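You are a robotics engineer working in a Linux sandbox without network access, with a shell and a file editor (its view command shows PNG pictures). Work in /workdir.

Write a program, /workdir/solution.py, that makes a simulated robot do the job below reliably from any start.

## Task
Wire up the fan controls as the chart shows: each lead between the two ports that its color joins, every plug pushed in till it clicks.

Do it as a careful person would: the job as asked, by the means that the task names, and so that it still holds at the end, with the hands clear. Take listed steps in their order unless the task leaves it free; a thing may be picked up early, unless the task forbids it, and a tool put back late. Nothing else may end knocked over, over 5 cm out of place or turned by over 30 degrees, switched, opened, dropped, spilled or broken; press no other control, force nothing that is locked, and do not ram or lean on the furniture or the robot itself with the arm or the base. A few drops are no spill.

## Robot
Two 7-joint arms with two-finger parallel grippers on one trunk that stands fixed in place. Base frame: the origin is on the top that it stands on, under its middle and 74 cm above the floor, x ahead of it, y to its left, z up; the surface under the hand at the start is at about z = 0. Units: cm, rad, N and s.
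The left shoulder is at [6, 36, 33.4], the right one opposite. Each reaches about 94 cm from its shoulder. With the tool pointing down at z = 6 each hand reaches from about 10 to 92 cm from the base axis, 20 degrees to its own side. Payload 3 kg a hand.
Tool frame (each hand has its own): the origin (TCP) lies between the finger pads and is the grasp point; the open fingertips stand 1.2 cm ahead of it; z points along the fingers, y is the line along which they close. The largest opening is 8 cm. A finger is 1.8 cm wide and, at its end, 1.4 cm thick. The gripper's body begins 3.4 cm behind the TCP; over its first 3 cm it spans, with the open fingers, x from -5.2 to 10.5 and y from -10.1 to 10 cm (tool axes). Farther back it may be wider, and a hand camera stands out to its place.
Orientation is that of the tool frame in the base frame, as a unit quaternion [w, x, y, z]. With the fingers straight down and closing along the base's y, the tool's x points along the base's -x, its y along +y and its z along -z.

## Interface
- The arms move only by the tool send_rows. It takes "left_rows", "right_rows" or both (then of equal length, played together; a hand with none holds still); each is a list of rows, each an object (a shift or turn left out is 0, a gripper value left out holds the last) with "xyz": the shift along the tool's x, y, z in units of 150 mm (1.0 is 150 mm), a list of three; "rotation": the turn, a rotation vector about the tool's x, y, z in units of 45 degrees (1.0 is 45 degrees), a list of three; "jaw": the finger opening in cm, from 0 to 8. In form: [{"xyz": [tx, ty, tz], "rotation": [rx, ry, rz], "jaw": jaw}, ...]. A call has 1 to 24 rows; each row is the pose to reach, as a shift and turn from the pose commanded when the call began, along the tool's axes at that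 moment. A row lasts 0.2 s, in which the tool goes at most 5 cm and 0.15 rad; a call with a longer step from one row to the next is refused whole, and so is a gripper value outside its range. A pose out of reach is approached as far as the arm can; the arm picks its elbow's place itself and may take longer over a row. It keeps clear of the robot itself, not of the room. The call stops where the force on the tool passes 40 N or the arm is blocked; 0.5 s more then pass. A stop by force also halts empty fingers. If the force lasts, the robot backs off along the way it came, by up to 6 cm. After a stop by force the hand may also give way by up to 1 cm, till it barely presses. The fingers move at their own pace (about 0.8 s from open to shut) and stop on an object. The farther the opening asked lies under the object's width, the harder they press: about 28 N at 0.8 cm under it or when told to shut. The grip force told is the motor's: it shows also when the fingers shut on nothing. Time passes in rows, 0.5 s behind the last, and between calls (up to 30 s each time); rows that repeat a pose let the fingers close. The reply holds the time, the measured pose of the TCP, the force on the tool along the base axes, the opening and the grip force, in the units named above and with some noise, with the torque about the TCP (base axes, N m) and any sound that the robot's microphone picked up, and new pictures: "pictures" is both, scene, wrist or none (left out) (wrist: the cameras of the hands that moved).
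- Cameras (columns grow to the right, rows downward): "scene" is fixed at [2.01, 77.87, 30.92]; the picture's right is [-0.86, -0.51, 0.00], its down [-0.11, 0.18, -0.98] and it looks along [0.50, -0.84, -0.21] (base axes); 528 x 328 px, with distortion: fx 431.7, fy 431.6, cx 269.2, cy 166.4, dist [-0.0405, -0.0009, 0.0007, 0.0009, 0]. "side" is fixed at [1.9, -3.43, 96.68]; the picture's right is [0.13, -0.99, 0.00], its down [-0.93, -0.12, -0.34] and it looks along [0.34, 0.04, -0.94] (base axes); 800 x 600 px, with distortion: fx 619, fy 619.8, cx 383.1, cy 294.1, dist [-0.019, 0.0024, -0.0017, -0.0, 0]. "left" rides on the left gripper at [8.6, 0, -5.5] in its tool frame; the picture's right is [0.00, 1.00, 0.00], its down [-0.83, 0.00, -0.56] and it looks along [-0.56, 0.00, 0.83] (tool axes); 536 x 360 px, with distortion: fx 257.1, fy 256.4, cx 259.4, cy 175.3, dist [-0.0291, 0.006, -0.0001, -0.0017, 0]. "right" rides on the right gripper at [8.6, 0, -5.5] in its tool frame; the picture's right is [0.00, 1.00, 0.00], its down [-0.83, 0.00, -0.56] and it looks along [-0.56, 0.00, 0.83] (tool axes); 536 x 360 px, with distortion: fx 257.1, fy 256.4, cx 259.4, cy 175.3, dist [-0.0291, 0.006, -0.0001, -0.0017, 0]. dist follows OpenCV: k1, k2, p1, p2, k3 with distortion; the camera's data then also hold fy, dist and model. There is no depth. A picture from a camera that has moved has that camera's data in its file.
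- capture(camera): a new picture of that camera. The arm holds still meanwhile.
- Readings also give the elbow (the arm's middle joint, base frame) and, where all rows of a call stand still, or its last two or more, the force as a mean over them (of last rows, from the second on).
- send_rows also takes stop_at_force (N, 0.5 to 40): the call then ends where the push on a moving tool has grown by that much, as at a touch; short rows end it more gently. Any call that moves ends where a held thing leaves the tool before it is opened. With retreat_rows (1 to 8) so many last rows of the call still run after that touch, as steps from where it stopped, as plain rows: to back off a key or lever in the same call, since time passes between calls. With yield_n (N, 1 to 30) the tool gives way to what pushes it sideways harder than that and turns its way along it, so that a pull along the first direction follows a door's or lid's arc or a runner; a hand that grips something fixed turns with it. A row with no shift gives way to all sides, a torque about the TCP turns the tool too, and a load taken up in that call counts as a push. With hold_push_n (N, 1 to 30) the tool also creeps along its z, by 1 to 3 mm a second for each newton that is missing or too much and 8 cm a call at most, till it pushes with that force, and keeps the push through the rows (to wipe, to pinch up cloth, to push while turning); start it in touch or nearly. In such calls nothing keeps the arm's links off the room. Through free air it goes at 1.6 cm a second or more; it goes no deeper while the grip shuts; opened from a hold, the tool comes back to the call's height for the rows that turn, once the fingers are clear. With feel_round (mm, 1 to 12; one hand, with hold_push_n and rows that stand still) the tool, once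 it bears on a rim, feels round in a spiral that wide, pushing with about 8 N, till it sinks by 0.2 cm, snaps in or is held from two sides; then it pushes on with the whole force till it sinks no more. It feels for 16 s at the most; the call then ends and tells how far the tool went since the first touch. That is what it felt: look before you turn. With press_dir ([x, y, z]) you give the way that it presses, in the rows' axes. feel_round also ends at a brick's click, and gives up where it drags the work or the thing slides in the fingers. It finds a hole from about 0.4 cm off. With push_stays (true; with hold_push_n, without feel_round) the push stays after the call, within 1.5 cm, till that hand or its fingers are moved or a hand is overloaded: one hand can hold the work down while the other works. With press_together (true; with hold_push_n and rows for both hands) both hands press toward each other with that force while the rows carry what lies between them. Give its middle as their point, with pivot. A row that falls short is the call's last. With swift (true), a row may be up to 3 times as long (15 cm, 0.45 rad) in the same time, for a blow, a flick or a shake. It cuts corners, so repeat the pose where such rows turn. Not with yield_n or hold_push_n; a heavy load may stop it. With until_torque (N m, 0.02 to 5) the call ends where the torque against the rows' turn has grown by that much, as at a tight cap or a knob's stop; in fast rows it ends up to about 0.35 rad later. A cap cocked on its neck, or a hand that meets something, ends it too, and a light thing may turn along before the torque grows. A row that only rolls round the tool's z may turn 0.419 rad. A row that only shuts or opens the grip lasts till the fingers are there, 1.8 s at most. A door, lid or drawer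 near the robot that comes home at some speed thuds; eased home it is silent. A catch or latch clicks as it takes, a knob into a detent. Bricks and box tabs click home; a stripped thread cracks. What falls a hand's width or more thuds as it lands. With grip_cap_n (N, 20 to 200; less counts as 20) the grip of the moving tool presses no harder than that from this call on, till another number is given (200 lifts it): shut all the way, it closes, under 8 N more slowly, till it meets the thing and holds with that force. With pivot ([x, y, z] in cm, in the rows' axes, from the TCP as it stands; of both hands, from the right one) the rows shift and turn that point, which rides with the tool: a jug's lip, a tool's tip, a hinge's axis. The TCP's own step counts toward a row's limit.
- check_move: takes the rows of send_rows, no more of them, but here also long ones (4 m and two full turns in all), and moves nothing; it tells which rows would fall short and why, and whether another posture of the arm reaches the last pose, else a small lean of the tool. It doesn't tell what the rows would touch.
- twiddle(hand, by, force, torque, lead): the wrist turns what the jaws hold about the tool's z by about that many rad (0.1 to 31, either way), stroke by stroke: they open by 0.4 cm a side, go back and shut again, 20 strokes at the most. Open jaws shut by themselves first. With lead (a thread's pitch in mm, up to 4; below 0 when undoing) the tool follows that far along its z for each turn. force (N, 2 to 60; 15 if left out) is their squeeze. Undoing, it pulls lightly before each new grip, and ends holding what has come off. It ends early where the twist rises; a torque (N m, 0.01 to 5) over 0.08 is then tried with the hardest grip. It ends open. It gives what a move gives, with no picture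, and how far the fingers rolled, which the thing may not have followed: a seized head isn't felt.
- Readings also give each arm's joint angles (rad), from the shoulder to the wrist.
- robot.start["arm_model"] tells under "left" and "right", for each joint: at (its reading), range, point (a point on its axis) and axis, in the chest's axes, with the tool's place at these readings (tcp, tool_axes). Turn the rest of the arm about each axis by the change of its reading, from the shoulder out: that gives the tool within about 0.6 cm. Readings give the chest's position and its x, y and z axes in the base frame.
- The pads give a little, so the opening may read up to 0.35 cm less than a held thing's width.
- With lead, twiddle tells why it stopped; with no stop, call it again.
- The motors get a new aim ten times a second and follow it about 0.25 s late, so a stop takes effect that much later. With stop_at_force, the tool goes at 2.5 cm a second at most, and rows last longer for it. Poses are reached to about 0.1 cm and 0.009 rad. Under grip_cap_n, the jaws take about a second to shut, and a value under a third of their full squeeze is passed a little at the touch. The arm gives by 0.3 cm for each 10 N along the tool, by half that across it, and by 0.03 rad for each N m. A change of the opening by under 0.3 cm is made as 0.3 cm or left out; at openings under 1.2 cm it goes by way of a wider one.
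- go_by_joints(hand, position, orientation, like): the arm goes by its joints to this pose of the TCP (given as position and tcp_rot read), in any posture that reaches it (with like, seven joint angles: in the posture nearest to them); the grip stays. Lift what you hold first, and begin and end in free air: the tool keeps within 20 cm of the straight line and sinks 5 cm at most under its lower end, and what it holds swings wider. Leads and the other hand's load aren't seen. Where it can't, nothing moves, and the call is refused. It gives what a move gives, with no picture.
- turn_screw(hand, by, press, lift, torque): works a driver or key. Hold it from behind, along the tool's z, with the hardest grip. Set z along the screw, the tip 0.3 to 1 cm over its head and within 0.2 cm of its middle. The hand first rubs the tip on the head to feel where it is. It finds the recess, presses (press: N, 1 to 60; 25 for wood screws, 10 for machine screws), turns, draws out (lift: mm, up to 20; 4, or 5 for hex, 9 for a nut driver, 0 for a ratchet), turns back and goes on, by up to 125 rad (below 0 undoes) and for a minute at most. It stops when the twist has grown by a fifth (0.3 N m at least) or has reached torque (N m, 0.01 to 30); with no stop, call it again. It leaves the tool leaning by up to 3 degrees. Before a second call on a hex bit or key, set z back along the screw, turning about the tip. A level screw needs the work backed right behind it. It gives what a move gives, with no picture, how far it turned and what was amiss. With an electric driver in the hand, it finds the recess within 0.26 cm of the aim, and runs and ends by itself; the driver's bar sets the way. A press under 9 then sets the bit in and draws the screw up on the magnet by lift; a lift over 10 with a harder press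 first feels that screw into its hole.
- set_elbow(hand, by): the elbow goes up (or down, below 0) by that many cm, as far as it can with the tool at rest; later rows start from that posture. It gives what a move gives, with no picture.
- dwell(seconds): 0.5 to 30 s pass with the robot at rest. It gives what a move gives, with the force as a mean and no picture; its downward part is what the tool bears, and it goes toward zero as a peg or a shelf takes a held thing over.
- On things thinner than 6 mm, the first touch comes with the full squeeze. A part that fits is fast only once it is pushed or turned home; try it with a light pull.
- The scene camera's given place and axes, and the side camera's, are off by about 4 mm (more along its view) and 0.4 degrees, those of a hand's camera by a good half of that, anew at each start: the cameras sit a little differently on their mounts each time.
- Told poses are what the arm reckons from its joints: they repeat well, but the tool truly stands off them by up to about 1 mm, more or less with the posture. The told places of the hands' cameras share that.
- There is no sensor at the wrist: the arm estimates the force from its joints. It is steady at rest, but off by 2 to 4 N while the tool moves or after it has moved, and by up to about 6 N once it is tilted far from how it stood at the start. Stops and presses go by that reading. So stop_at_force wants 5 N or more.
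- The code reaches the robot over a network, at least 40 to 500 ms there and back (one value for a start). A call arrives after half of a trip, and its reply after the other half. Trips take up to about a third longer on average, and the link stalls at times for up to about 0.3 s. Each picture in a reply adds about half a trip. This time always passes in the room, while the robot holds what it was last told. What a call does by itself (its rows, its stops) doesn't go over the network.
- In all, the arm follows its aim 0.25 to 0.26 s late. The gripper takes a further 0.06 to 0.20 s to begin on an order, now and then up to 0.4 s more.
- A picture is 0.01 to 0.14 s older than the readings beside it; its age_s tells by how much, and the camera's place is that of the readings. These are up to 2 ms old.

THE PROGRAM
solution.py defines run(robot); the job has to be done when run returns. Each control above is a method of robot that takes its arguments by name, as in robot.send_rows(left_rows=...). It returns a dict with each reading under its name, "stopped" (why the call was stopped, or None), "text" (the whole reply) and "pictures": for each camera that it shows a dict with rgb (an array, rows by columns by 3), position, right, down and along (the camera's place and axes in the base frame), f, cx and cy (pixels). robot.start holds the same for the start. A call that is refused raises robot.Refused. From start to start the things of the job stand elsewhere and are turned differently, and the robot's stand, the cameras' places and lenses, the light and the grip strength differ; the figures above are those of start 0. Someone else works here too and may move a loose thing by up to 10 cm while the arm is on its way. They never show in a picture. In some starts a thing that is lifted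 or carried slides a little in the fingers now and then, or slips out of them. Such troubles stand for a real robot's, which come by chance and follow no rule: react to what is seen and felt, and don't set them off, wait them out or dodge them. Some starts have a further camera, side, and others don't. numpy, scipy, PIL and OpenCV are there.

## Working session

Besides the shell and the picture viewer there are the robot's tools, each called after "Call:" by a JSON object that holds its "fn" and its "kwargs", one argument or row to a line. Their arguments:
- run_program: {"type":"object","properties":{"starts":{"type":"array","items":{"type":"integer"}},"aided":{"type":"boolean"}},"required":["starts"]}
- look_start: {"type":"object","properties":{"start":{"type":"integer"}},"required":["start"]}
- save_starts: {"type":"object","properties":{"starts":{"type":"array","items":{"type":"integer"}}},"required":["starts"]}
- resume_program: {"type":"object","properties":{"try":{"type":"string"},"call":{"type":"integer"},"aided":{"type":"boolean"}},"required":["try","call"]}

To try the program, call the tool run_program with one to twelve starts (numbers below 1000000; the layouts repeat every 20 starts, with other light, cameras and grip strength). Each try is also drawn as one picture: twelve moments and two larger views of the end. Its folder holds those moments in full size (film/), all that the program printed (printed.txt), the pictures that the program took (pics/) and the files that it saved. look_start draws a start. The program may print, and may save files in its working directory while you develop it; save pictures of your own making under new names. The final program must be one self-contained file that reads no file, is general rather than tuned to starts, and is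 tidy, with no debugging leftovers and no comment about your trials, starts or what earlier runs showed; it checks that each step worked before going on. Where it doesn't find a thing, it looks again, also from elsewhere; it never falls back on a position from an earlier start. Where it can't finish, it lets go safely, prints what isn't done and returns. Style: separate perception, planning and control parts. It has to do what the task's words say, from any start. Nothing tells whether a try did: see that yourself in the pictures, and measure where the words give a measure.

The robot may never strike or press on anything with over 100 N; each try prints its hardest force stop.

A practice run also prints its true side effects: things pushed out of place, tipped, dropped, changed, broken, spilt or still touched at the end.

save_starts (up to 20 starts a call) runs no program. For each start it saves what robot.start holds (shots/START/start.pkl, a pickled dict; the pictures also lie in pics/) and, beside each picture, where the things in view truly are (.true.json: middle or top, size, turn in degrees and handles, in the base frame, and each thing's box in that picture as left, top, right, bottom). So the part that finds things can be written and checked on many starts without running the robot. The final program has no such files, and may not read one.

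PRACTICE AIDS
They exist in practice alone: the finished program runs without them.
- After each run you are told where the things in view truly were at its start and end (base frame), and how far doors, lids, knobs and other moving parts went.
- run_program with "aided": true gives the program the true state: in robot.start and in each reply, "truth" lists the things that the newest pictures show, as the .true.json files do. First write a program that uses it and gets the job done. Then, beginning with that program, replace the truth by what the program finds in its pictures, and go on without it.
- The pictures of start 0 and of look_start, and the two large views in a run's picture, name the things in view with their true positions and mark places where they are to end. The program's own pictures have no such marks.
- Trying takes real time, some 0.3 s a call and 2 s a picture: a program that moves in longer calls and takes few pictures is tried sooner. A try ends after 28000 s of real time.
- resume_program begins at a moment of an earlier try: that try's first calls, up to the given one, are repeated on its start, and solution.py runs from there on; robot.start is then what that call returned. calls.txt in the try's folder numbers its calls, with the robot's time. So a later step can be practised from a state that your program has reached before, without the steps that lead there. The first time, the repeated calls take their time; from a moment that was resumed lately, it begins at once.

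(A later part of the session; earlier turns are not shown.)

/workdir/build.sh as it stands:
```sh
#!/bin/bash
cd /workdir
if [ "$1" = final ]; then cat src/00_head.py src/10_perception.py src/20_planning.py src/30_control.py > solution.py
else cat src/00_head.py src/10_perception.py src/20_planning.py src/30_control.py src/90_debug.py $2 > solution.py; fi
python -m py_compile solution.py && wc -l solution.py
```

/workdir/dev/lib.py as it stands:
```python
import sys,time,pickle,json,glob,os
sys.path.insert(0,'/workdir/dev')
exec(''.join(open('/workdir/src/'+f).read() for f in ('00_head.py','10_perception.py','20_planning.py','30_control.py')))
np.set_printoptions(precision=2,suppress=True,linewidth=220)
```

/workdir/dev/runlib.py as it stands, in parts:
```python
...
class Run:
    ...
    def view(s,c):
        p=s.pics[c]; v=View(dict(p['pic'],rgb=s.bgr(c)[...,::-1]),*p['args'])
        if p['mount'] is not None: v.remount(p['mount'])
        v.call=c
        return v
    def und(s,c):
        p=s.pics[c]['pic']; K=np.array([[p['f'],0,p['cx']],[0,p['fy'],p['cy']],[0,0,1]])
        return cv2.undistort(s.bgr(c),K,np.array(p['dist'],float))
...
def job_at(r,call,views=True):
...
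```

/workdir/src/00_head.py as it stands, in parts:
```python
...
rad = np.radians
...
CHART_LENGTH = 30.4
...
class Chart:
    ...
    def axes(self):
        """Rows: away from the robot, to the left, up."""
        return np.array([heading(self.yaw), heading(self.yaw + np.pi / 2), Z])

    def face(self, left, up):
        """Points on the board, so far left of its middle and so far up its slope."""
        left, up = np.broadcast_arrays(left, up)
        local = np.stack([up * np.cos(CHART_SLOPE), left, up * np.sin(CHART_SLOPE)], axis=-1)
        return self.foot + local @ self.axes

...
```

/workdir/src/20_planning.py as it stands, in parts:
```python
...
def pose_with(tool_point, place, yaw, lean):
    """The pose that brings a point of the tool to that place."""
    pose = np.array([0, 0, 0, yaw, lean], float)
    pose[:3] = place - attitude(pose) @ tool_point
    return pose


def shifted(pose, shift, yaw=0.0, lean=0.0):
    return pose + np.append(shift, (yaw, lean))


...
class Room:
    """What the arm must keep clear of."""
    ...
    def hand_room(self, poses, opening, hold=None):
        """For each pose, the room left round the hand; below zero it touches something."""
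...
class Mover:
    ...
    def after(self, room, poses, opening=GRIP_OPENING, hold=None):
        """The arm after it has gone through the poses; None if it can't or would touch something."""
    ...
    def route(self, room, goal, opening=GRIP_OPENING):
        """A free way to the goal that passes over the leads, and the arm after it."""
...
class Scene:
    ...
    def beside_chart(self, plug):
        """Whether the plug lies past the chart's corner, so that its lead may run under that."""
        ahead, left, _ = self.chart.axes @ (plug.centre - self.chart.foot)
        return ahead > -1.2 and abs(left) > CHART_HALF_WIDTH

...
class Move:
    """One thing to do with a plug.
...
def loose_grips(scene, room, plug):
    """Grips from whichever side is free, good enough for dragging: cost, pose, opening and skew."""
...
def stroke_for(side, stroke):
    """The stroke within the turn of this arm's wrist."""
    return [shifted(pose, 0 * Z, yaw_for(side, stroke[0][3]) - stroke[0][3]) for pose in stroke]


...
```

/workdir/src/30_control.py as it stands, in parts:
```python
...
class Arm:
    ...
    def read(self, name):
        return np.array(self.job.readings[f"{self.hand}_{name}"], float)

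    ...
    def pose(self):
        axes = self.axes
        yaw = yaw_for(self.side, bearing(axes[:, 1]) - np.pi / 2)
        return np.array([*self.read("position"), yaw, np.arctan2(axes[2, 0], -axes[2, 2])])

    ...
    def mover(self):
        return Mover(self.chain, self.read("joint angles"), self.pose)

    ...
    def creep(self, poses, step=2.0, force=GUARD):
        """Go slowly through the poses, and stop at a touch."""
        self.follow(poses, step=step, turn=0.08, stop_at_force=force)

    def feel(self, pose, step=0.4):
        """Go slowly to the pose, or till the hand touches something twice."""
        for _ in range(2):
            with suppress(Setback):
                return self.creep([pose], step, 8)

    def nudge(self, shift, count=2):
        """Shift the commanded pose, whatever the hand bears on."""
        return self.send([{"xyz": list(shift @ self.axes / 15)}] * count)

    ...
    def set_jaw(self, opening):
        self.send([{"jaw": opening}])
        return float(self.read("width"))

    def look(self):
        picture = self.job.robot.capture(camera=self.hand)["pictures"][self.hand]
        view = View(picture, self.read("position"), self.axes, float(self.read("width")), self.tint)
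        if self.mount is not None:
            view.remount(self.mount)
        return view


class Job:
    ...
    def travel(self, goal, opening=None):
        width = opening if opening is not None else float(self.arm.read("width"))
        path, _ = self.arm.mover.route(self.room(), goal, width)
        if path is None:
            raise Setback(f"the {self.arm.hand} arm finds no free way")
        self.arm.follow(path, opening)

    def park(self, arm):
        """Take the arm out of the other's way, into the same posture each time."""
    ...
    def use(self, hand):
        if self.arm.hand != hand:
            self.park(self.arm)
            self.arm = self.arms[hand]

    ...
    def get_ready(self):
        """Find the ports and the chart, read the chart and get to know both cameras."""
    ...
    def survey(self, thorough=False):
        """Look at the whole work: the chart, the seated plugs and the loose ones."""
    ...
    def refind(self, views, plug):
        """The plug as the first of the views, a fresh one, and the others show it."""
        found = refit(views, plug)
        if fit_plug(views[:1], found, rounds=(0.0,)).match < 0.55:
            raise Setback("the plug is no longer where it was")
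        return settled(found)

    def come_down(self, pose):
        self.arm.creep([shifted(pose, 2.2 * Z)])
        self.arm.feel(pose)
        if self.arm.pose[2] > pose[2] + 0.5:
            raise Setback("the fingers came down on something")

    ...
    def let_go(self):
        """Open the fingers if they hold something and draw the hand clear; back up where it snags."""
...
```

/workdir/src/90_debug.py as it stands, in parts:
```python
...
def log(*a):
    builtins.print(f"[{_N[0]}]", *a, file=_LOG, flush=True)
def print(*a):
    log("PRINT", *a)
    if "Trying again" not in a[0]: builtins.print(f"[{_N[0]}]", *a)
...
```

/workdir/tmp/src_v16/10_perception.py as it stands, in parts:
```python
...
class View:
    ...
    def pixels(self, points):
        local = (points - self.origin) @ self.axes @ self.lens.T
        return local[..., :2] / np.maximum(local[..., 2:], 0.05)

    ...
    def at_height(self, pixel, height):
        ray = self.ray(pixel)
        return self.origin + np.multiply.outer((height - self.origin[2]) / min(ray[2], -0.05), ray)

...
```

View /workdir/tmp/a.png

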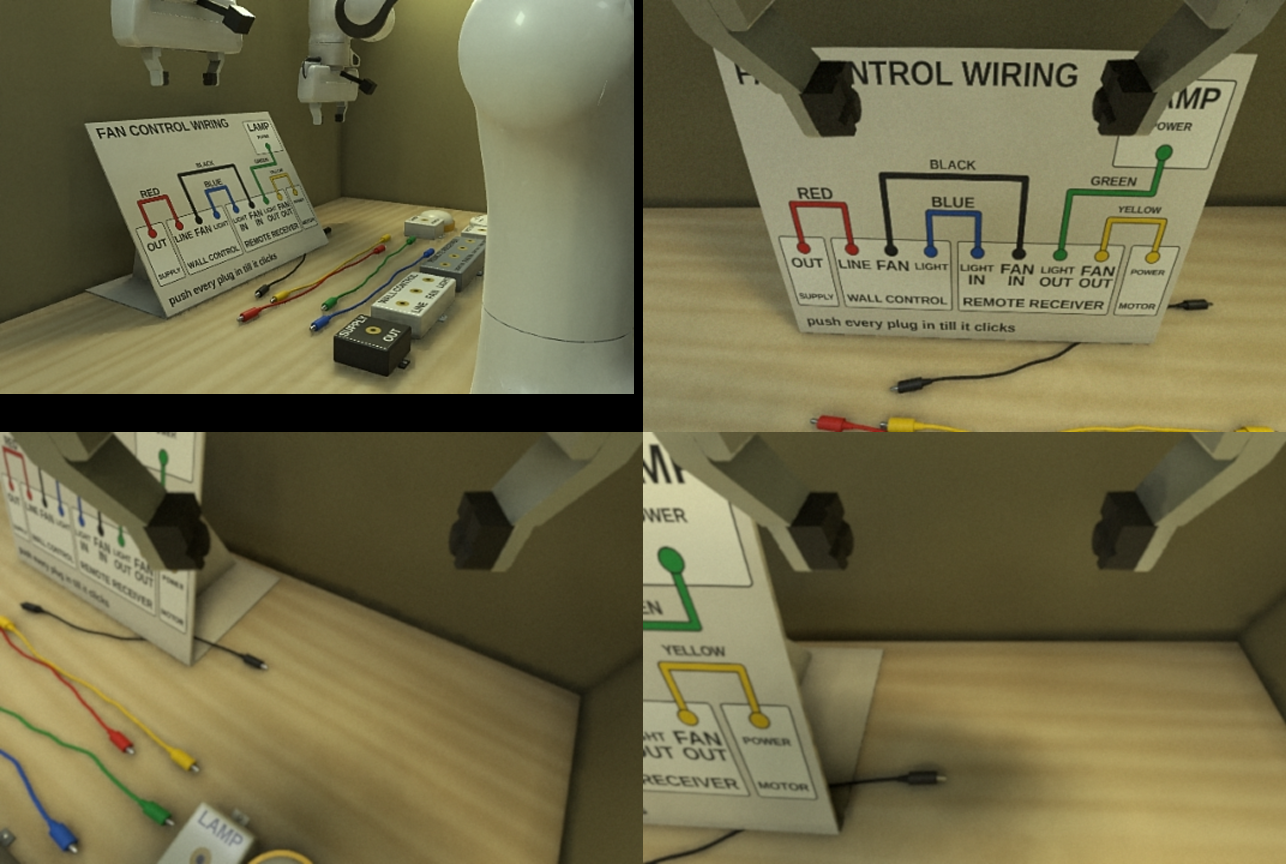

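```bash
cd /workdir/dev; python - <<'E'
from runlib import *
for n in (0,1,2,11):
    r=Run(f'019_start{n}'); j=job_at(r,44,False); s=j.scene; arm=j.arms['left']
    room=j.room(arm,True)
    free=Room(room.balls,s.ports,None,s.filled)
    for left in (0,8):
      for yaw,lean in ((0,-20),(-180,88),(-180,75),(-160,88)):
        top=s.chart.face(left,CHART_LENGTH)
        p=pose_with(np.array([-0.9,0,-0.2]) if lean>0 else np.array([0,0,1.2]),top+1.6*Z,s.chart.yaw+rad(yaw),rad(lean))
        path,there=arm.mover.route(room,shifted(p,6*Z),0)
        a=there and there.after(room,[p],0)
        print(n,left,yaw,lean,top,bool(there),a and a.joints, room.hand_room(p,0))
    if n==0:
        v=r.view(17); im=r.und(17)
        for left in (-21,0,21):
            for up in (0,CHART_LENGTH): print(left,up,v.pixels(s.chart.face(left,up)))
        g=im.astype(float).sum(2)
        for col in (200,260,330):
            px=v.pixels(s.chart.face(0,CHART_LENGTH)); rows=np.arange(int(px[1])-14,int(px[1])+14); print(col,rows[np.abs(np.diff(g[rows,col])).argmax()])
        for col in (20,60,480,520):
            rows=np.arange(100,240); k=rows[np.abs(np.diff(g[rows,col])).argmax()]; print('edge',v.at_height((col,k+.5),0))
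E
```

```text
0 0 0 -20 [69.5  10.67 26.31] False None [-0.55]
0 0 -180 88 [69.5  10.67 26.31] True [ 0.35  0.29  0.11  2.14 -2.58  0.92 -0.39] [1.63]
0 0 -180 75 [69.5  10.67 26.31] True [ 0.35  0.28  0.07  2.05 -2.42  0.6  -0.54] [2.79]
0 0 -160 88 [69.5  10.67 26.31] True None [-0.34]
0 8 0 -20 [69.7  18.66 26.31] False None [-0.74]
0 8 -180 88 [69.7  18.66 26.31] True [ 0.31  0.22  0.02  2.23 -2.75  0.88 -0.25] [1.63]
0 8 -180 75 [69.7  18.66 26.31] True [ 0.31  0.21 -0.02  2.12 -2.64  0.55 -0.36] [2.79]
0 8 -160 88 [69.7  18.66 26.31] True None [-0.34]
-21 0 [110.36  73.8 ]
-21 30.4 [ 27.52 320.75]
0 0 [259.69  77.3 ]
0 30.4 [256.94 322.55]
21 0 [406.24  80.73]
21 30.4 [479.86 324.3 ]
200 319
260 320
330 321
edge [ 73.55 -33.46   0.  ]
edge [ 58.13 -19.28   0.  ]
edge [73.62 52.17  0.  ]
edge [73.65 59.68  0.  ]
1 0 0 -20 [68.8   5.28 26.31] True [ 0.05  0.38  0.48  1.8  -0.51  0.75  0.84] [0.13]
1 0 -180 88 [68.8   5.28 26.31] True [ 0.4   0.35  0.18  2.06 -2.4   0.99 -0.52] [1.63]
1 0 -180 75 [68.8   5.28 26.31] True [ 0.39  0.33  0.14  2.   -2.21  0.71 -0.69] [2.79]
1 0 -160 88 [68.8   5.28 26.31] True None [-0.34]
1 8 0 -20 [68.54 13.28 26.31] True [ 0.    0.26  0.39  1.96 -0.38  0.65  0.66] [0.39]
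1 8 -180 88 [68.54 13.28 26.31] True [ 0.34  0.25  0.11  2.2  -2.54  0.95 -0.39] [1.63]
1 8 -180 75 [68.54 13.28 26.31] True [ 0.34  0.23  0.06  2.11 -2.39  0.63 -0.54] [2.79]
1 8 -160 88 [68.54 13.28 26.31] True None [-0.34]
2 0 0 -20 [69.04  4.51 26.31] False None [-0.03]
2 0 -180 88 [69.04  4.51 26.31] True [ 0.4   0.36  0.18  2.05 -2.43  0.97 -0.5 ] [1.63]
2 0 -180 75 [69.04  4.51 26.31] True [ 0.39  0.34  0.14  1.97 -2.24  0.68 -0.68] [2.79]
2 0 -160 88 [69.04  4.51 26.31] True None [-0.34]
2 8 0 -20 [69.07 12.51 26.31] False None [-0.06]
2 8 -180 88 [69.07 12.51 26.31] True [ 0.34  0.27  0.1   2.17 -2.58  0.92 -0.37] [1.63]
2 8 -180 75 [69.07 12.51 26.31] True [ 0.34  0.25  0.06  2.08 -2.43  0.61 -0.52] [2.79]
2 8 -160 88 [69.07 12.51 26.31] True None [-0.34]
11 0 0 -20 [69.45  7.21 26.31] False None [-0.57]
11 0 -180 88 [69.45  7.21 26.31] True [ 0.39  0.34  0.16  2.07 -2.41  0.98 -0.5 ] [1.63]
11 0 -180 75 [69.45  7.21 26.31] True [ 0.38  0.32  0.12  2.   -2.23  0.69 -0.67] [2.79]
11 0 -160 88 [69.45  7.21 26.31] True None [-0.34]
11 8 0 -20 [69.08 15.2  26.31] False None [-0.19]
11 8 -180 88 [69.08 15.2  26.31] True [ 0.33  0.25  0.08  2.2  -2.56  0.94 -0.37] [1.63]
11 8 -180 75 [69.08 15.2  26.31] True [ 0.33  0.23  0.04  2.12 -2.41  0.62 -0.52] [2.79]
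11 8 -160 88 [69.08 15.2  26.31] True None [-0.34]
```

```bash
cd /workdir && cat > tmp/exp4.py <<'E'
def _state(j, c):
    j.robot.capture(camera="scene")
    T = _T[0]
    j.arm.look(); T = T + _T[0]
    seen = {(t["name"][:3], tuple(t["centre"][:2]), t.get("yaw") if "chart" in t["name"] else 0) for t in T if t["name"] in (c + " plug", "wiring chart")}
    log("   X", j.arm.pose[:3], j.arm.read("force"), j.arms["left"].read("force"), sorted(seen))
def _work(j):
    j.get_ready(); j.survey(True); s = j.scene
    plug = [p for p in s.plugs if s.beside_chart(p)][0]
    room = Room([], s.ports, s.chart, s.filled)
    way = -s.chart.axes[1]
    j.use("left"); left = j.arm
    p = pose_with(np.array([-0.9, 0, -0.2]), s.chart.face(4, CHART_LENGTH) + 1.6 * Z, s.chart.yaw - np.pi, rad(88))
    j.travel(shifted(p, 6 * Z), 0); left.creep([p]); j.robot.capture(camera="scene")
    f0 = left.read("force")[2]
    while left.read("force")[2] - f0 < 20 and left.pose[2] > p[2] - 3:
        left.nudge(-0.25 * Z); log("   press", left.pose[:3] - p[:3], left.read("force"))
    j.arm = arm = j.arms["right"]
    moves = [Move("drag", c, plug, stroke=[g], opening=o) for c, g, o, _ in loose_grips(s, room, plug)]
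    for m in moves:
        g = stroke_for(arm.side, m.stroke)[0]
        _, there = arm.mover.route(j.room(), shifted(g, 8 * Z), m.opening)
        if there and there.after(j.room(), [g, shifted(g, 1.5 * Z + 12 * way)], m.opening): break
    else: log("no grip"); return
    log("grip", g[:3], np.degrees(g[3:]), m.opening)
    j.travel(shifted(g, 8 * Z), m.opening)
    g = shifted(g, (j.refind([arm.look()] + s.views, plug).centre - plug.centre) * (1, 1, 0))
    j.come_down(g); log("width", arm.set_jaw(0)); _state(j, plug.colour)
    for d in (1, 2, 3, 4, 6, 8, 10, 13, 16, 20):
        p = shifted(g, 0.7 * Z + d * way)
        if not arm.mover.after(j.room(), [p], 1.3): break
        with suppress(Setback): arm.creep([p], step=0.5, force=14)
        _state(j, plug.colour)
    arm.feel(shifted(arm.pose, -0.6 * Z)); arm.set_jaw(4); j.let_go(); j.park(arm)
    left.creep([shifted(left.pose, 6 * Z)], force=40); j.arm = left; j.survey(True)
Job.work = _work
E
./build.sh x tmp/exp4.py
```

```text
1889 solution.py
```

Call:
{"fn": "run_program", "kwargs": {
  "starts": [0,2,11],
  "aided": true
}}

```text
start 0: the program ran to its end; ended at 205 s after 119 calls; force stops 0; side effects: none; picture: runs/020_start0/film.png
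truly, at the start (base frame, cm): blue lead middle [34.1, 5.0, 0.3]; blue plug middle [35.3, 23.1, 0.6], turned 176.0 degrees; blue plug middle [33.0, -13.2, 0.6], turned -3.0 degrees; green lead middle [38.2, -1.2, 0.3]; green plug middle [37.4, 17.0, 0.6], turned -178.0 degrees; green plug middle [39.0, -19.4, 0.6], turned 3.0 degrees; red lead middle [43.5, 7.7, 0.3]; red plug middle [45.1, 25.8, 0.6], turned 174.0 degrees; red plug middle [42.0, -10.5, 0.6], turned -4.0 degrees; yellow lead middle [44.5, 0.3, 0.3]; yellow plug middle [45.1, 18.4, 0.6], turned 177.0 degrees; yellow plug middle [44.1, -17.9, 0.6], turned -1.0 degrees; black lead middle [53.2, 0.5, 0.4]; black plug middle [48.8, 17.9, 0.6], turned -169.0 degrees; black plug middle [57.7, -16.8, 0.7], turned 1.0 degrees; wiring chart middle [63.4, 10.7, 13.3], turned -92.0 degrees
truly, at the end (base frame, cm): blue lead middle [34.1, 5.0, 0.3]; blue plug middle [35.3, 23.1, 0.6], turned 176.0 degrees; blue plug middle [33.0, -13.2, 0.6], turned -3.0 degrees; green lead middle [38.2, -1.2, 0.3]; green plug middle [37.4, 17.0, 0.6], turned -178.0 degrees; green plug middle [39.0, -19.4, 0.6], turned 3.0 degrees; red lead middle [43.5, 7.7, 0.3]; red plug middle [45.1, 25.8, 0.6], turned 174.0 degrees; red plug middle [42.0, -10.5, 0.6], turned -4.0 degrees; yellow lead middle [44.5, 0.3, 0.3]; yellow plug middle [45.1, 18.4, 0.6], turned 177.0 degrees; yellow plug middle [44.1, -17.9, 0.6], turned -1.0 degrees; black lead middle [54.3, -8.3, 0.5]; black plug middle [50.3, 7.8, 0.7], turned 169.0 degrees; black plug middle [62.0, -24.1, 0.7], turned 16.0 degrees
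[119] Not plugged in: supply OUT, wall LINE, wall FAN, wall LIGHT, receiver LIGHT IN, receiver FAN IN, receiver LIGHT OUT, receiver FAN OUT, motor POWER, lamp POWER
real 170 s, cpu 23 s

start 2: the program ran to its end; ended at 212 s after 116 calls; force stops 0; side effects: none; picture: runs/020_start2/film.png
truly, at the start (base frame, cm): blue lead middle [34.3, -2.7, 0.3]; blue plug middle [34.7, 15.5, 0.6], turned 178.0 degrees; blue plug middle [34.1, -20.9, 0.6], turned 0.0 degrees; green lead middle [38.8, -4.5, 0.3]; green plug middle [39.3, 13.7, 0.6], turned 178.0 degrees; green plug middle [38.3, -22.7, 0.6], turned -1.0 degrees; red lead middle [42.5, -4.0, 0.3]; red plug middle [42.6, 14.2, 0.6], turned 179.0 degrees; red plug middle [42.6, -22.2, 0.6], turned 1.0 degrees; yellow lead middle [45.0, 2.6, 0.3]; yellow plug middle [45.4, 20.7, 0.6], turned 178.0 degrees; yellow plug middle [44.7, -15.6, 0.6], turned 0.0 degrees; black lead middle [52.1, -6.5, 0.4]; black plug middle [48.4, 11.2, 0.7], turned 12.0 degrees; black plug middle [55.3, -24.2, 0.6], turned -176.0 degrees; wiring chart middle [63.1, 4.2, 13.3], turned -91.0 degrees
truly, at the end (base frame, cm): blue lead middle [34.3, -2.7, 0.3]; blue plug middle [34.7, 15.5, 0.6], turned 178.0 degrees; blue plug middle [34.1, -20.9, 0.6], turned 0.0 degrees; green lead middle [38.8, -4.5, 0.3]; green plug middle [39.3, 13.7, 0.6], turned 178.0 degrees; green plug middle [38.3, -22.7, 0.6], turned -1.0 degrees; red lead middle [42.5, -4.0, 0.3]; red plug middle [42.6, 14.2, 0.6], turned 179.0 degrees; red plug middle [42.6, -22.2, 0.6], turned 1.0 degrees; yellow lead middle [45.0, 2.6, 0.3]; yellow plug middle [45.4, 20.8, 0.6], turned 178.0 degrees; yellow plug middle [44.7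, -15.6, 0.6], turned 0.0 degrees; black lead middle [53.8, -22.7, 0.5]; black plug middle [50.1, -5.5, 0.7], turned 8.0 degrees; black plug middle [55.0, -40.0, 0.7], turned 179.0 degrees
[116] Not plugged in: supply OUT, wall LINE, wall FAN, wall LIGHT, receiver LIGHT IN, receiver FAN IN, receiver LIGHT OUT, receiver FAN OUT, motor POWER, lamp POWER
real 181 s, cpu 21 s

start 11: the program ran to its end; ended at 202 s after 117 calls; force stops 0; side effects: none; picture: runs/020_start11/film.png
truly, at the start (base frame, cm): blue lead middle [34.5, 3.6, 0.3]; blue plug middle [33.4, 21.8, 0.6], turned -177.0 degrees; blue plug middle [35.6, -14.5, 0.6], turned 4.0 degrees; green lead middle [38.0, 5.2, 0.3]; green plug middle [37.5, 23.4, 0.6], turned -179.0 degrees; green plug middle [38.7, -12.9, 0.6], turned 2.0 degrees; red lead middle [42.1, 4.5, 0.3]; red plug middle [41.4, 22.7, 0.6], turned -178.0 degrees; red plug middle [43.0, -13.6, 0.6], turned 3.0 degrees; yellow lead middle [49.4, -3.4, 0.4]; yellow plug middle [45.8, 12.7, 0.6], turned 164.0 degrees; yellow plug middle [60.7, -17.0, 0.8], turned 18.0 degrees; black lead middle [50.6, 3.4, 0.4]; black plug middle [49.2, 21.4, 0.6], turned 15.0 degrees; black plug middle [50.1, -14.8, 0.7], turned -174.0 degrees; wiring chart middle [63.5, 6.6, 13.3], turned -88.0 degrees
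truly, at the end (base frame, cm): blue lead middle [34.5, 3.6, 0.3]; blue plug middle [33.4, 21.8, 0.6], turned -177.0 degrees; blue plug middle [35.6, -14.5, 0.6], turned 4.0 degrees; green lead middle [38.0, 5.2, 0.3]; green plug middle [37.5, 23.4, 0.6], turned -179.0 degrees; green plug middle [38.7, -12.9, 0.6], turned 2.0 degrees; red lead middle [42.1, 4.5, 0.3]; red plug middle [41.4, 22.7, 0.6], turned -178.0 degrees; red plug middle [43.0, -13.6, 0.6], turned 3.0 degrees; yellow lead middle [51.7, -4.7, 0.4]; yellow plug middle [45.7, 12.2, 0.7], turned -166.0 degrees; yellow plug middle [61.7, -19.4, 0.8], turned -13.0 degrees; black lead middle [51.0, 3.4, 0.4]; black plug middle [49.1, 21.4, 0.7], turned 14.0 degrees; black plug middle [50.2, -14.7, 0.7], turned 176.0 degrees
[117] Not plugged in: supply OUT, wall LINE, wall FAN, wall LIGHT, receiver LIGHT IN, receiver FAN IN, receiver LIGHT OUT, receiver FAN OUT, motor POWER, lamp POWER
real 167 s, cpu 20 s
```

```bash
cd /workdir; ls; ls runs | tail -20; cat tmp/exp4.py; for s in 0 2 11; do echo == $s; grep "  X \|press\|SURVEY\|stop\|width" runs/020_start$s/dbg.txt | cut -c1-260 | head -60; done
```

```text
__pycache__
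build.sh
dev
pics
runs
shots
solution.py
src
start0
tmp
017_start1
017_start10
017_start11
017_start14
017_start19
017_start2
017_start3
017_start4
017_start7
018_start0
018_start1
018_start11
018_start2
019_start0
019_start1
019_start11
019_start2
020_start0
020_start11
020_start2
def _state(j, c):
    j.robot.capture(camera="scene")
    T = _T[0]
    j.arm.look(); T = T + _T[0]
    seen = {(t["name"][:3], tuple(t["centre"][:2]), t.get("yaw") if "chart" in t["name"] else 0) for t in T if t["name"] in (c + " plug", "wiring chart")}
    log("   X", j.arm.pose[:3], j.arm.read("force"), j.arms["left"].read("force"), sorted(seen))
def _work(j):
    j.get_ready(); j.survey(True); s = j.scene
    plug = [p for p in s.plugs if s.beside_chart(p)][0]
    room = Room([], s.ports, s.chart, s.filled)
    way = -s.chart.axes[1]
    j.use("left"); left = j.arm
    p = pose_with(np.array([-0.9, 0, -0.2]), s.chart.face(4, CHART_LENGTH) + 1.6 * Z, s.chart.yaw - np.pi, rad(88))
    j.travel(shifted(p, 6 * Z), 0); left.creep([p]); j.robot.capture(camera="scene")
    f0 = left.read("force")[2]
    while left.read("force")[2] - f0 < 20 and left.pose[2] > p[2] - 3:
        left.nudge(-0.25 * Z); log("   press", left.pose[:3] - p[:3], left.read("force"))
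    j.arm = arm = j.arms["right"]
    moves = [Move("drag", c, plug, stroke=[g], opening=o) for c, g, o, _ in loose_grips(s, room, plug)]
    for m in moves:
        g = stroke_for(arm.side, m.stroke)[0]
        _, there = arm.mover.route(j.room(), shifted(g, 8 * Z), m.opening)
        if there and there.after(j.room(), [g, shifted(g, 1.5 * Z + 12 * way)], m.opening): break
    else: log("no grip"); return
    log("grip", g[:3], np.degrees(g[3:]), m.opening)
    j.travel(shifted(g, 8 * Z), m.opening)
    g = shifted(g, (j.refind([arm.look()] + s.views, plug).centre - plug.centre) * (1, 1, 0))
    j.come_down(g); log("width", arm.set_jaw(0)); _state(j, plug.colour)
    for d in (1, 2, 3, 4, 6, 8, 10, 13, 16, 20):
        p = shifted(g, 0.7 * Z + d * way)
        if not arm.mover.after(j.room(), [p], 1.3): break
        with suppress(Setback): arm.creep([p], step=0.5, force=14)
        _state(j, plug.colour)
    arm.feel(shifted(arm.pose, -0.6 * Z)); arm.set_jaw(4); j.let_go(); j.park(arm)
    left.creep([shifted(left.pose, 6 * Z)], force=40); j.arm = left; j.survey(True)
Job.work = _work
== 0
[44] SURVEY right t=80 cpu 7.4 filled [] chart [53.88 11.02] -1.5 views [34, 36, 38, 40, 42, 44]
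[51]    press [-0.01 -0.   -0.25] [-5.8 -0.2 -1.7]
[52]    press [-0.01 -0.02 -0.47] [-5.6  0.  -1.6]
[53]    press [-0.   -0.01 -0.71] [-5.4  0.4 -1.6]
[54]    press [ 0.03  0.01 -1.02] [-5.5  0.5 -1.2]
[55]    press [ 0.01  0.02 -1.24] [-5.2  0.6 -1. ]
[56]    press [ 0.03 -0.   -1.47] [-5.   0.3  0.6]
[57]    press [ 0.03 -0.   -1.47] [-6.9  0.8  6.4]
[58]    press [ 0.04 -0.   -1.47] [-7.6  1.2 10.3]
[59]    press [ 0.11 -0.   -1.45] [-8.7  1.3 15.6]
[60]    press [ 0.16 -0.01 -1.45] [-9.7  2.  19.3]
[65] width 1.18
[67]    X [ 57.87 -16.66   1.34] [ 1.6 -0.8  1.4] [-10.    1.9  19.2] [('bla', (49.0, 17.8), 0), ('bla', (57.9, -16.7), 0), ('wir', (63.5, 10.7), -92.0)]
[70]    X [ 57.78 -17.45   1.93] [-0.7  5.5  1.9] [-6.3  0.3 17.7] [('bla', (49.3, 17.8), 0), ('bla', (57.8, -17.5), 0), ('wir', (63.6, 10.6), -91.0)]
[73]    X [ 57.87 -18.64   2.01] [0.3 6.  2.2] [-4.4 -1.9 17.1] [('bla', (49.2, 16.5), 0), ('bla', (57.9, -18.7), 0), ('wir', (63.9, 10.2), -89.0)]
[76]    X [ 57.81 -19.45   2.02] [-0.5  7.9  0.3] [-4.4 -3.3 17.3] [('bla', (49.3, 15.7), 0), ('bla', (57.8, -19.6), 0), ('wir', (64.1, 10.0), -87.0)]
[79]    X [ 57.71 -20.34   1.94] [-0.8 16.2 -1.3] [-7.7 -6.5 17.3] [('bla', (49.4, 15.3), 0), ('bla', (57.7, -20.4), 0), ('wir', (64.0, 9.6), -86.0)]
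[82]    X [ 57.65 -22.48   2.02] [-3.  21.5 -1.6] [ -7.9 -13.   18.7] [('bla', (49.8, 13.5), 0), ('bla', (57.7, -22.5), 0), ('wir', (63.7, 8.5), -85.0)]
[85]    X [ 57.67 -24.4    1.98] [-3.9 25.   0.8] [ -7.4 -14.3  19.8] [('bla', (50.1, 11.8), 0), ('bla', (57.7, -24.5), 0), ('wir', (63.6, 8.2), -84.0)]
[88]    X [ 57.66 -26.62   2.07] [-3.8 27.   0.4] [ -7.4 -15.   20.6] [('bla', (50.4, 9.6), 0), ('bla', (57.7, -26.7), 0), ('wir', (63.5, 7.9), -83.0)]
[89]    heard None stopped stopped in row 7 (right hand): the force on the tool changed by as much as was asked; the commanded pose now lies on the row's line, as far along as t
[89]    stop at [ 57.58 -29.22   1.99] [88.  0.] force [-3.8 27.   0.4] -> [0.1 1.4 0.3] guard 14
[91]    X [ 57.58 -29.22   1.99] [0.1 1.4 0.3] [-7.8 -0.4  0. ] [('bla', (50.3, 7.8), 0), ('bla', (62.0, -24.1), 0), ('wir', (62.9, 8.2), -84.0), ('wir', (63.0, 8.2), -84.0)]
[94]    X [ 57.61 -32.63   1.96] [ 1.   3.1 -0.3] [-6.6  0.3 -1.2] [('bla', (50.3, 7.8), 0), ('bla', (62.0, -24.1), 0), ('wir', (63.0, 8.2), -84.0)]
[97]    X [ 57.36 -36.67   1.93] [-1.2  1.4  1.4] [-6.6  0.2 -1.1] [('bla', (50.3, 7.8), 0), ('bla', (62.0, -24.1), 0), ('wir', (63.0, 8.2), -84.0)]
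[117] SURVEY left t=191 cpu 9.5 filled [] chart [53.5   7.16] 6.4 views [107, 109, 111, 113, 115, 117]
== 2
[44] SURVEY right t=86 cpu 6.9 filled [] chart [53.39  4.57] -0.2 views [34, 36, 38, 40, 42, 44]
[51]    press [ 0.08 -0.   -0.21] [-0.6 -1.7  1.2]
[52]    press [ 0.07 -0.   -0.51] [-0.3 -1.3  1.2]
[53]    press [ 0.05 -0.01 -0.7 ] [-0.4 -1.6  1.4]
[54]    press [ 0.06 -0.   -1.01] [-1.3 -0.6  1.6]
[55]    press [ 0.06 -0.   -1.19] [-0.9 -0.7  1.6]
[56]    press [ 0.05  0.02 -1.4 ] [-1.4 -0.3  3.7]
[57]    press [ 0.05  0.02 -1.39] [-2.4 -0.2  7.4]
[58]    press [ 0.07  0.02 -1.39] [-3.8  0.  13.1]
[59]    press [ 0.11  0.01 -1.37] [-4.5  0.8 16.9]
[60]    press [ 0.14  0.01 -1.37] [-5.   1.6 21.8]
[65] width 1.2
[67]    X [ 55.08 -24.08   1.24] [0.2 0.1 0.2] [-5.2  1.5 21.6] [('bla', (48.4, 11.1), 0), ('bla', (55.1, -24.2), 0), ('wir', (63.2, 4.2), -91.0)]
[70]    X [ 55.03 -24.75   1.95] [ 0.   6.4 -0.8] [-1.4 -2.  20.3] [('bla', (48.5, 10.9), 0), ('bla', (55.1, -24.9), 0), ('wir', (63.3, 4.0), -90.0)]
[73]    X [ 55.08 -26.1    2.01] [-0.7  7.4 -2.2] [-0.5 -5.8 20.4] [('bla', (48.6, 9.3), 0), ('bla', (48.7, 9.3), 0), ('bla', (55.1, -26.2), 0), ('wir', (63.6, 3.5), -87.0)]
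[76]    X [ 55.11 -26.76   2.04] [ 1.8 13.1 -1.4] [ 0.3 -8.  19.7] [('bla', (48.8, 8.6), 0), ('bla', (55.2, -26.9), 0), ('wir', (63.8, 3.2), -86.0)]
[79]    X [ 55.12 -28.03   1.94] [ 3.4 13.6 -0.6] [ -4.  -13.2  20. ] [('bla', (49.0, 7.5), 0), ('bla', (55.1, -28.2), 0), ('wir', (63.6, 2.6), -85.0)]
[82]    X [ 55.08 -30.02   2.02] [ 5.3 15.4 -0.7] [ -2.7 -14.8  21.1] [('bla', (49.4, 5.5), 0), ('bla', (49.5, 5.5), 0), ('bla', (55.1, -30.1), 0), ('wir', (63.4, 1.9), -84.0)]
[85]    X [ 55.07 -31.7    2.08] [ 2.8 24.2 -0.8] [ -2.7 -15.6  22.6] [('bla', (49.7, 3.9), 0), ('bla', (55.0, -31.9), 0), ('wir', (63.3, 1.4), -83.0)]
[86]    heard None stopped stopped in row 5 (right hand): the force on the tool changed by as much as was asked; the commanded pose now lies on the row's line, as far along as t
[86]    stop at [ 54.97 -33.82   2.02] [89.  0.] force [ 2.8 24.2 -0.8] -> [0.  1.1 0.1] guard 14
[88]    X [ 54.97 -33.82   2.02] [0.  1.1 0.1] [-3.3 -2.4  3.8] [('bla', (50.3, 0.0), 0), ('bla', (55.0, -33.9), 0), ('wir', (62.7, -0.2), -78.0)]
[91]    X [ 54.96 -37.03   1.89] [ 1.2 -0.4  1.3] [-2.3 -1.8  2.5] [('bla', (50.1, -2.5), 0), ('bla', (50.2, -2.4), 0), ('bla', (55.0, -37.2), 0), ('wir', (63.0, -3.3), -81.0), ('wir', (63.0, -3.2), -81.0)]
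[94]    X [ 54.98 -40.12   1.98] [-0.2 -0.5 -0.5] [-1.  -2.   1.5] [('bla', (50.1, -5.4), 0), ('bla', (55.0, -40.2), 0), ('wir', (63.2, -6.7), -84.0)]
[114] SURVEY left t=199 cpu 8.1 filled [] chart [53.82 -7.75] 6.0 views [104, 106, 108, 110, 112, 114]
== 11
[44] SURVEY right t=81 cpu 8.0 filled [] chart [53.82  6.54] 2.6 views [34, 36, 38, 40, 42, 44]
[51]    press [ 0.02  0.05 -0.17] [ 0.5 -0.2  0.4]
[52]    press [ 0.03  0.04 -0.41] [-0.1  0.7  1.9]
[53]    press [ 0.04  0.03 -0.67] [0.5 1.9 0.9]
[54]    press [ 0.05  0.03 -0.91] [0.5 2.8 1. ]
[55]    press [ 0.   -0.04 -1.19] [-0.5  2.   2.2]
[56]    press [ 0.01 -0.03 -1.43] [ 0.  -1.2  2.1]
[57]    press [ 0.01 -0.03 -1.43] [-1.7 -0.1  8.2]
[58]    press [ 0.02 -0.03 -1.43] [-2.5  0.  12.1]
[59]    press [ 0.06 -0.03 -1.43] [-3.7  0.6 17.9]
[60]    press [ 0.01 -0.03 -1.43] [-5.2  1.2 21.8]
[61]    press [ 0.07 -0.04 -1.42] [-6.3  3.9 25.7]
[66] width 1.13
[68]    X [ 60.41 -17.49   1.57] [-5.2  0.1  2. ] [-4.2  2.3 24.4] [('wir', (63.6, 6.6), -87.0), ('yel', (45.7, 13.0), 0), ('yel', (60.3, -16.3), 0)]
[71]    X [ 60.39 -18.42   2.12] [-6.4  4.2 -1.7] [ 0.4  1.2 23. ] [('wir', (63.8, 6.5), -87.0), ('yel', (45.8, 13.0), 0), ('yel', (60.3, -17.3), 0)]
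[74]    X [ 60.46 -19.41   2.24] [-8.8  7.4 -4.4] [ 1.2  1.1 25.8] [('wir', (63.9, 6.4), -86.0), ('yel', (45.8, 13.0), 0), ('yel', (60.4, -18.2), 0)]
[77]    X [ 60.43 -20.04   2.16] [-15.   14.2  -4. ] [ 0.2  0.6 25.8] [('wir', (63.9, 6.4), -86.0), ('yel', (45.8, 13.0), 0), ('yel', (60.3, -18.9), 0)]
[80]    X [ 60.49 -21.3    2.25] [-15.1  20.3  -4.3] [-2.6 -4.2 24.1] [('wir', (63.7, 6.0), -85.0), ('yel', (45.9, 13.0), 0), ('yel', (60.3, -20.1), 0)]
[81]    heard None stopped stopped in row 5 (right hand): the held thing left the tool; the commanded pose is now the measured one
[81]    stop at [ 61.42 -24.78   2.56] [ 91. -30.] force [-15.1  20.3  -4.3] -> [-2.2  0.6 -0.4] guard 14
[83]    X [ 61.42 -24.78   2.56] [-2.2  0.6 -0.4] [-0.7  1.5 -1.9] [('wir', (63.5, 5.7), -85.0), ('yel', (45.7, 12.2), 0), ('yel', (61.7, -19.4), 0)]
[86]    X [ 60.87 -25.48   2.33] [-2.2  2.   0.2] [-0.6  1.4 -2.2] [('wir', (63.5, 5.7), -85.0), ('yel', (45.7, 12.2), 0), ('yel', (61.7, -19.4), 0)]
[89]    X [ 60.97 -27.64   2.27] [-2.9  0.4 -1.1] [-0.6  1.6 -2.2] [('wir', (63.5, 5.7), -85.0), ('yel', (45.7, 12.2), 0), ('yel', (61.7, -19.4), 0)]
[92]    X [ 61.09 -30.55   2.29] [-1.2  2.7  1.4] [-0.6  1.5 -2.2] [('wir', (63.5, 5.7), -85.0), ('yel', (45.7, 12.2), 0), ('yel', (61.7, -19.4), 0)]
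[95]    X [ 61.22 -33.47   2.24] [-0.1 -1.   0.6] [-0.6  1.5 -2.2] [('wir', (63.5, 5.7), -85.0), ('yel', (45.7, 12.2), 0), ('yel', (61.7, -19.4), 0)]
[115] SURVEY left t=191 cpu 6.4 filled [] chart [53.99  4.89] 5.4 views [105, 107, 109, 111, 113, 115]
```

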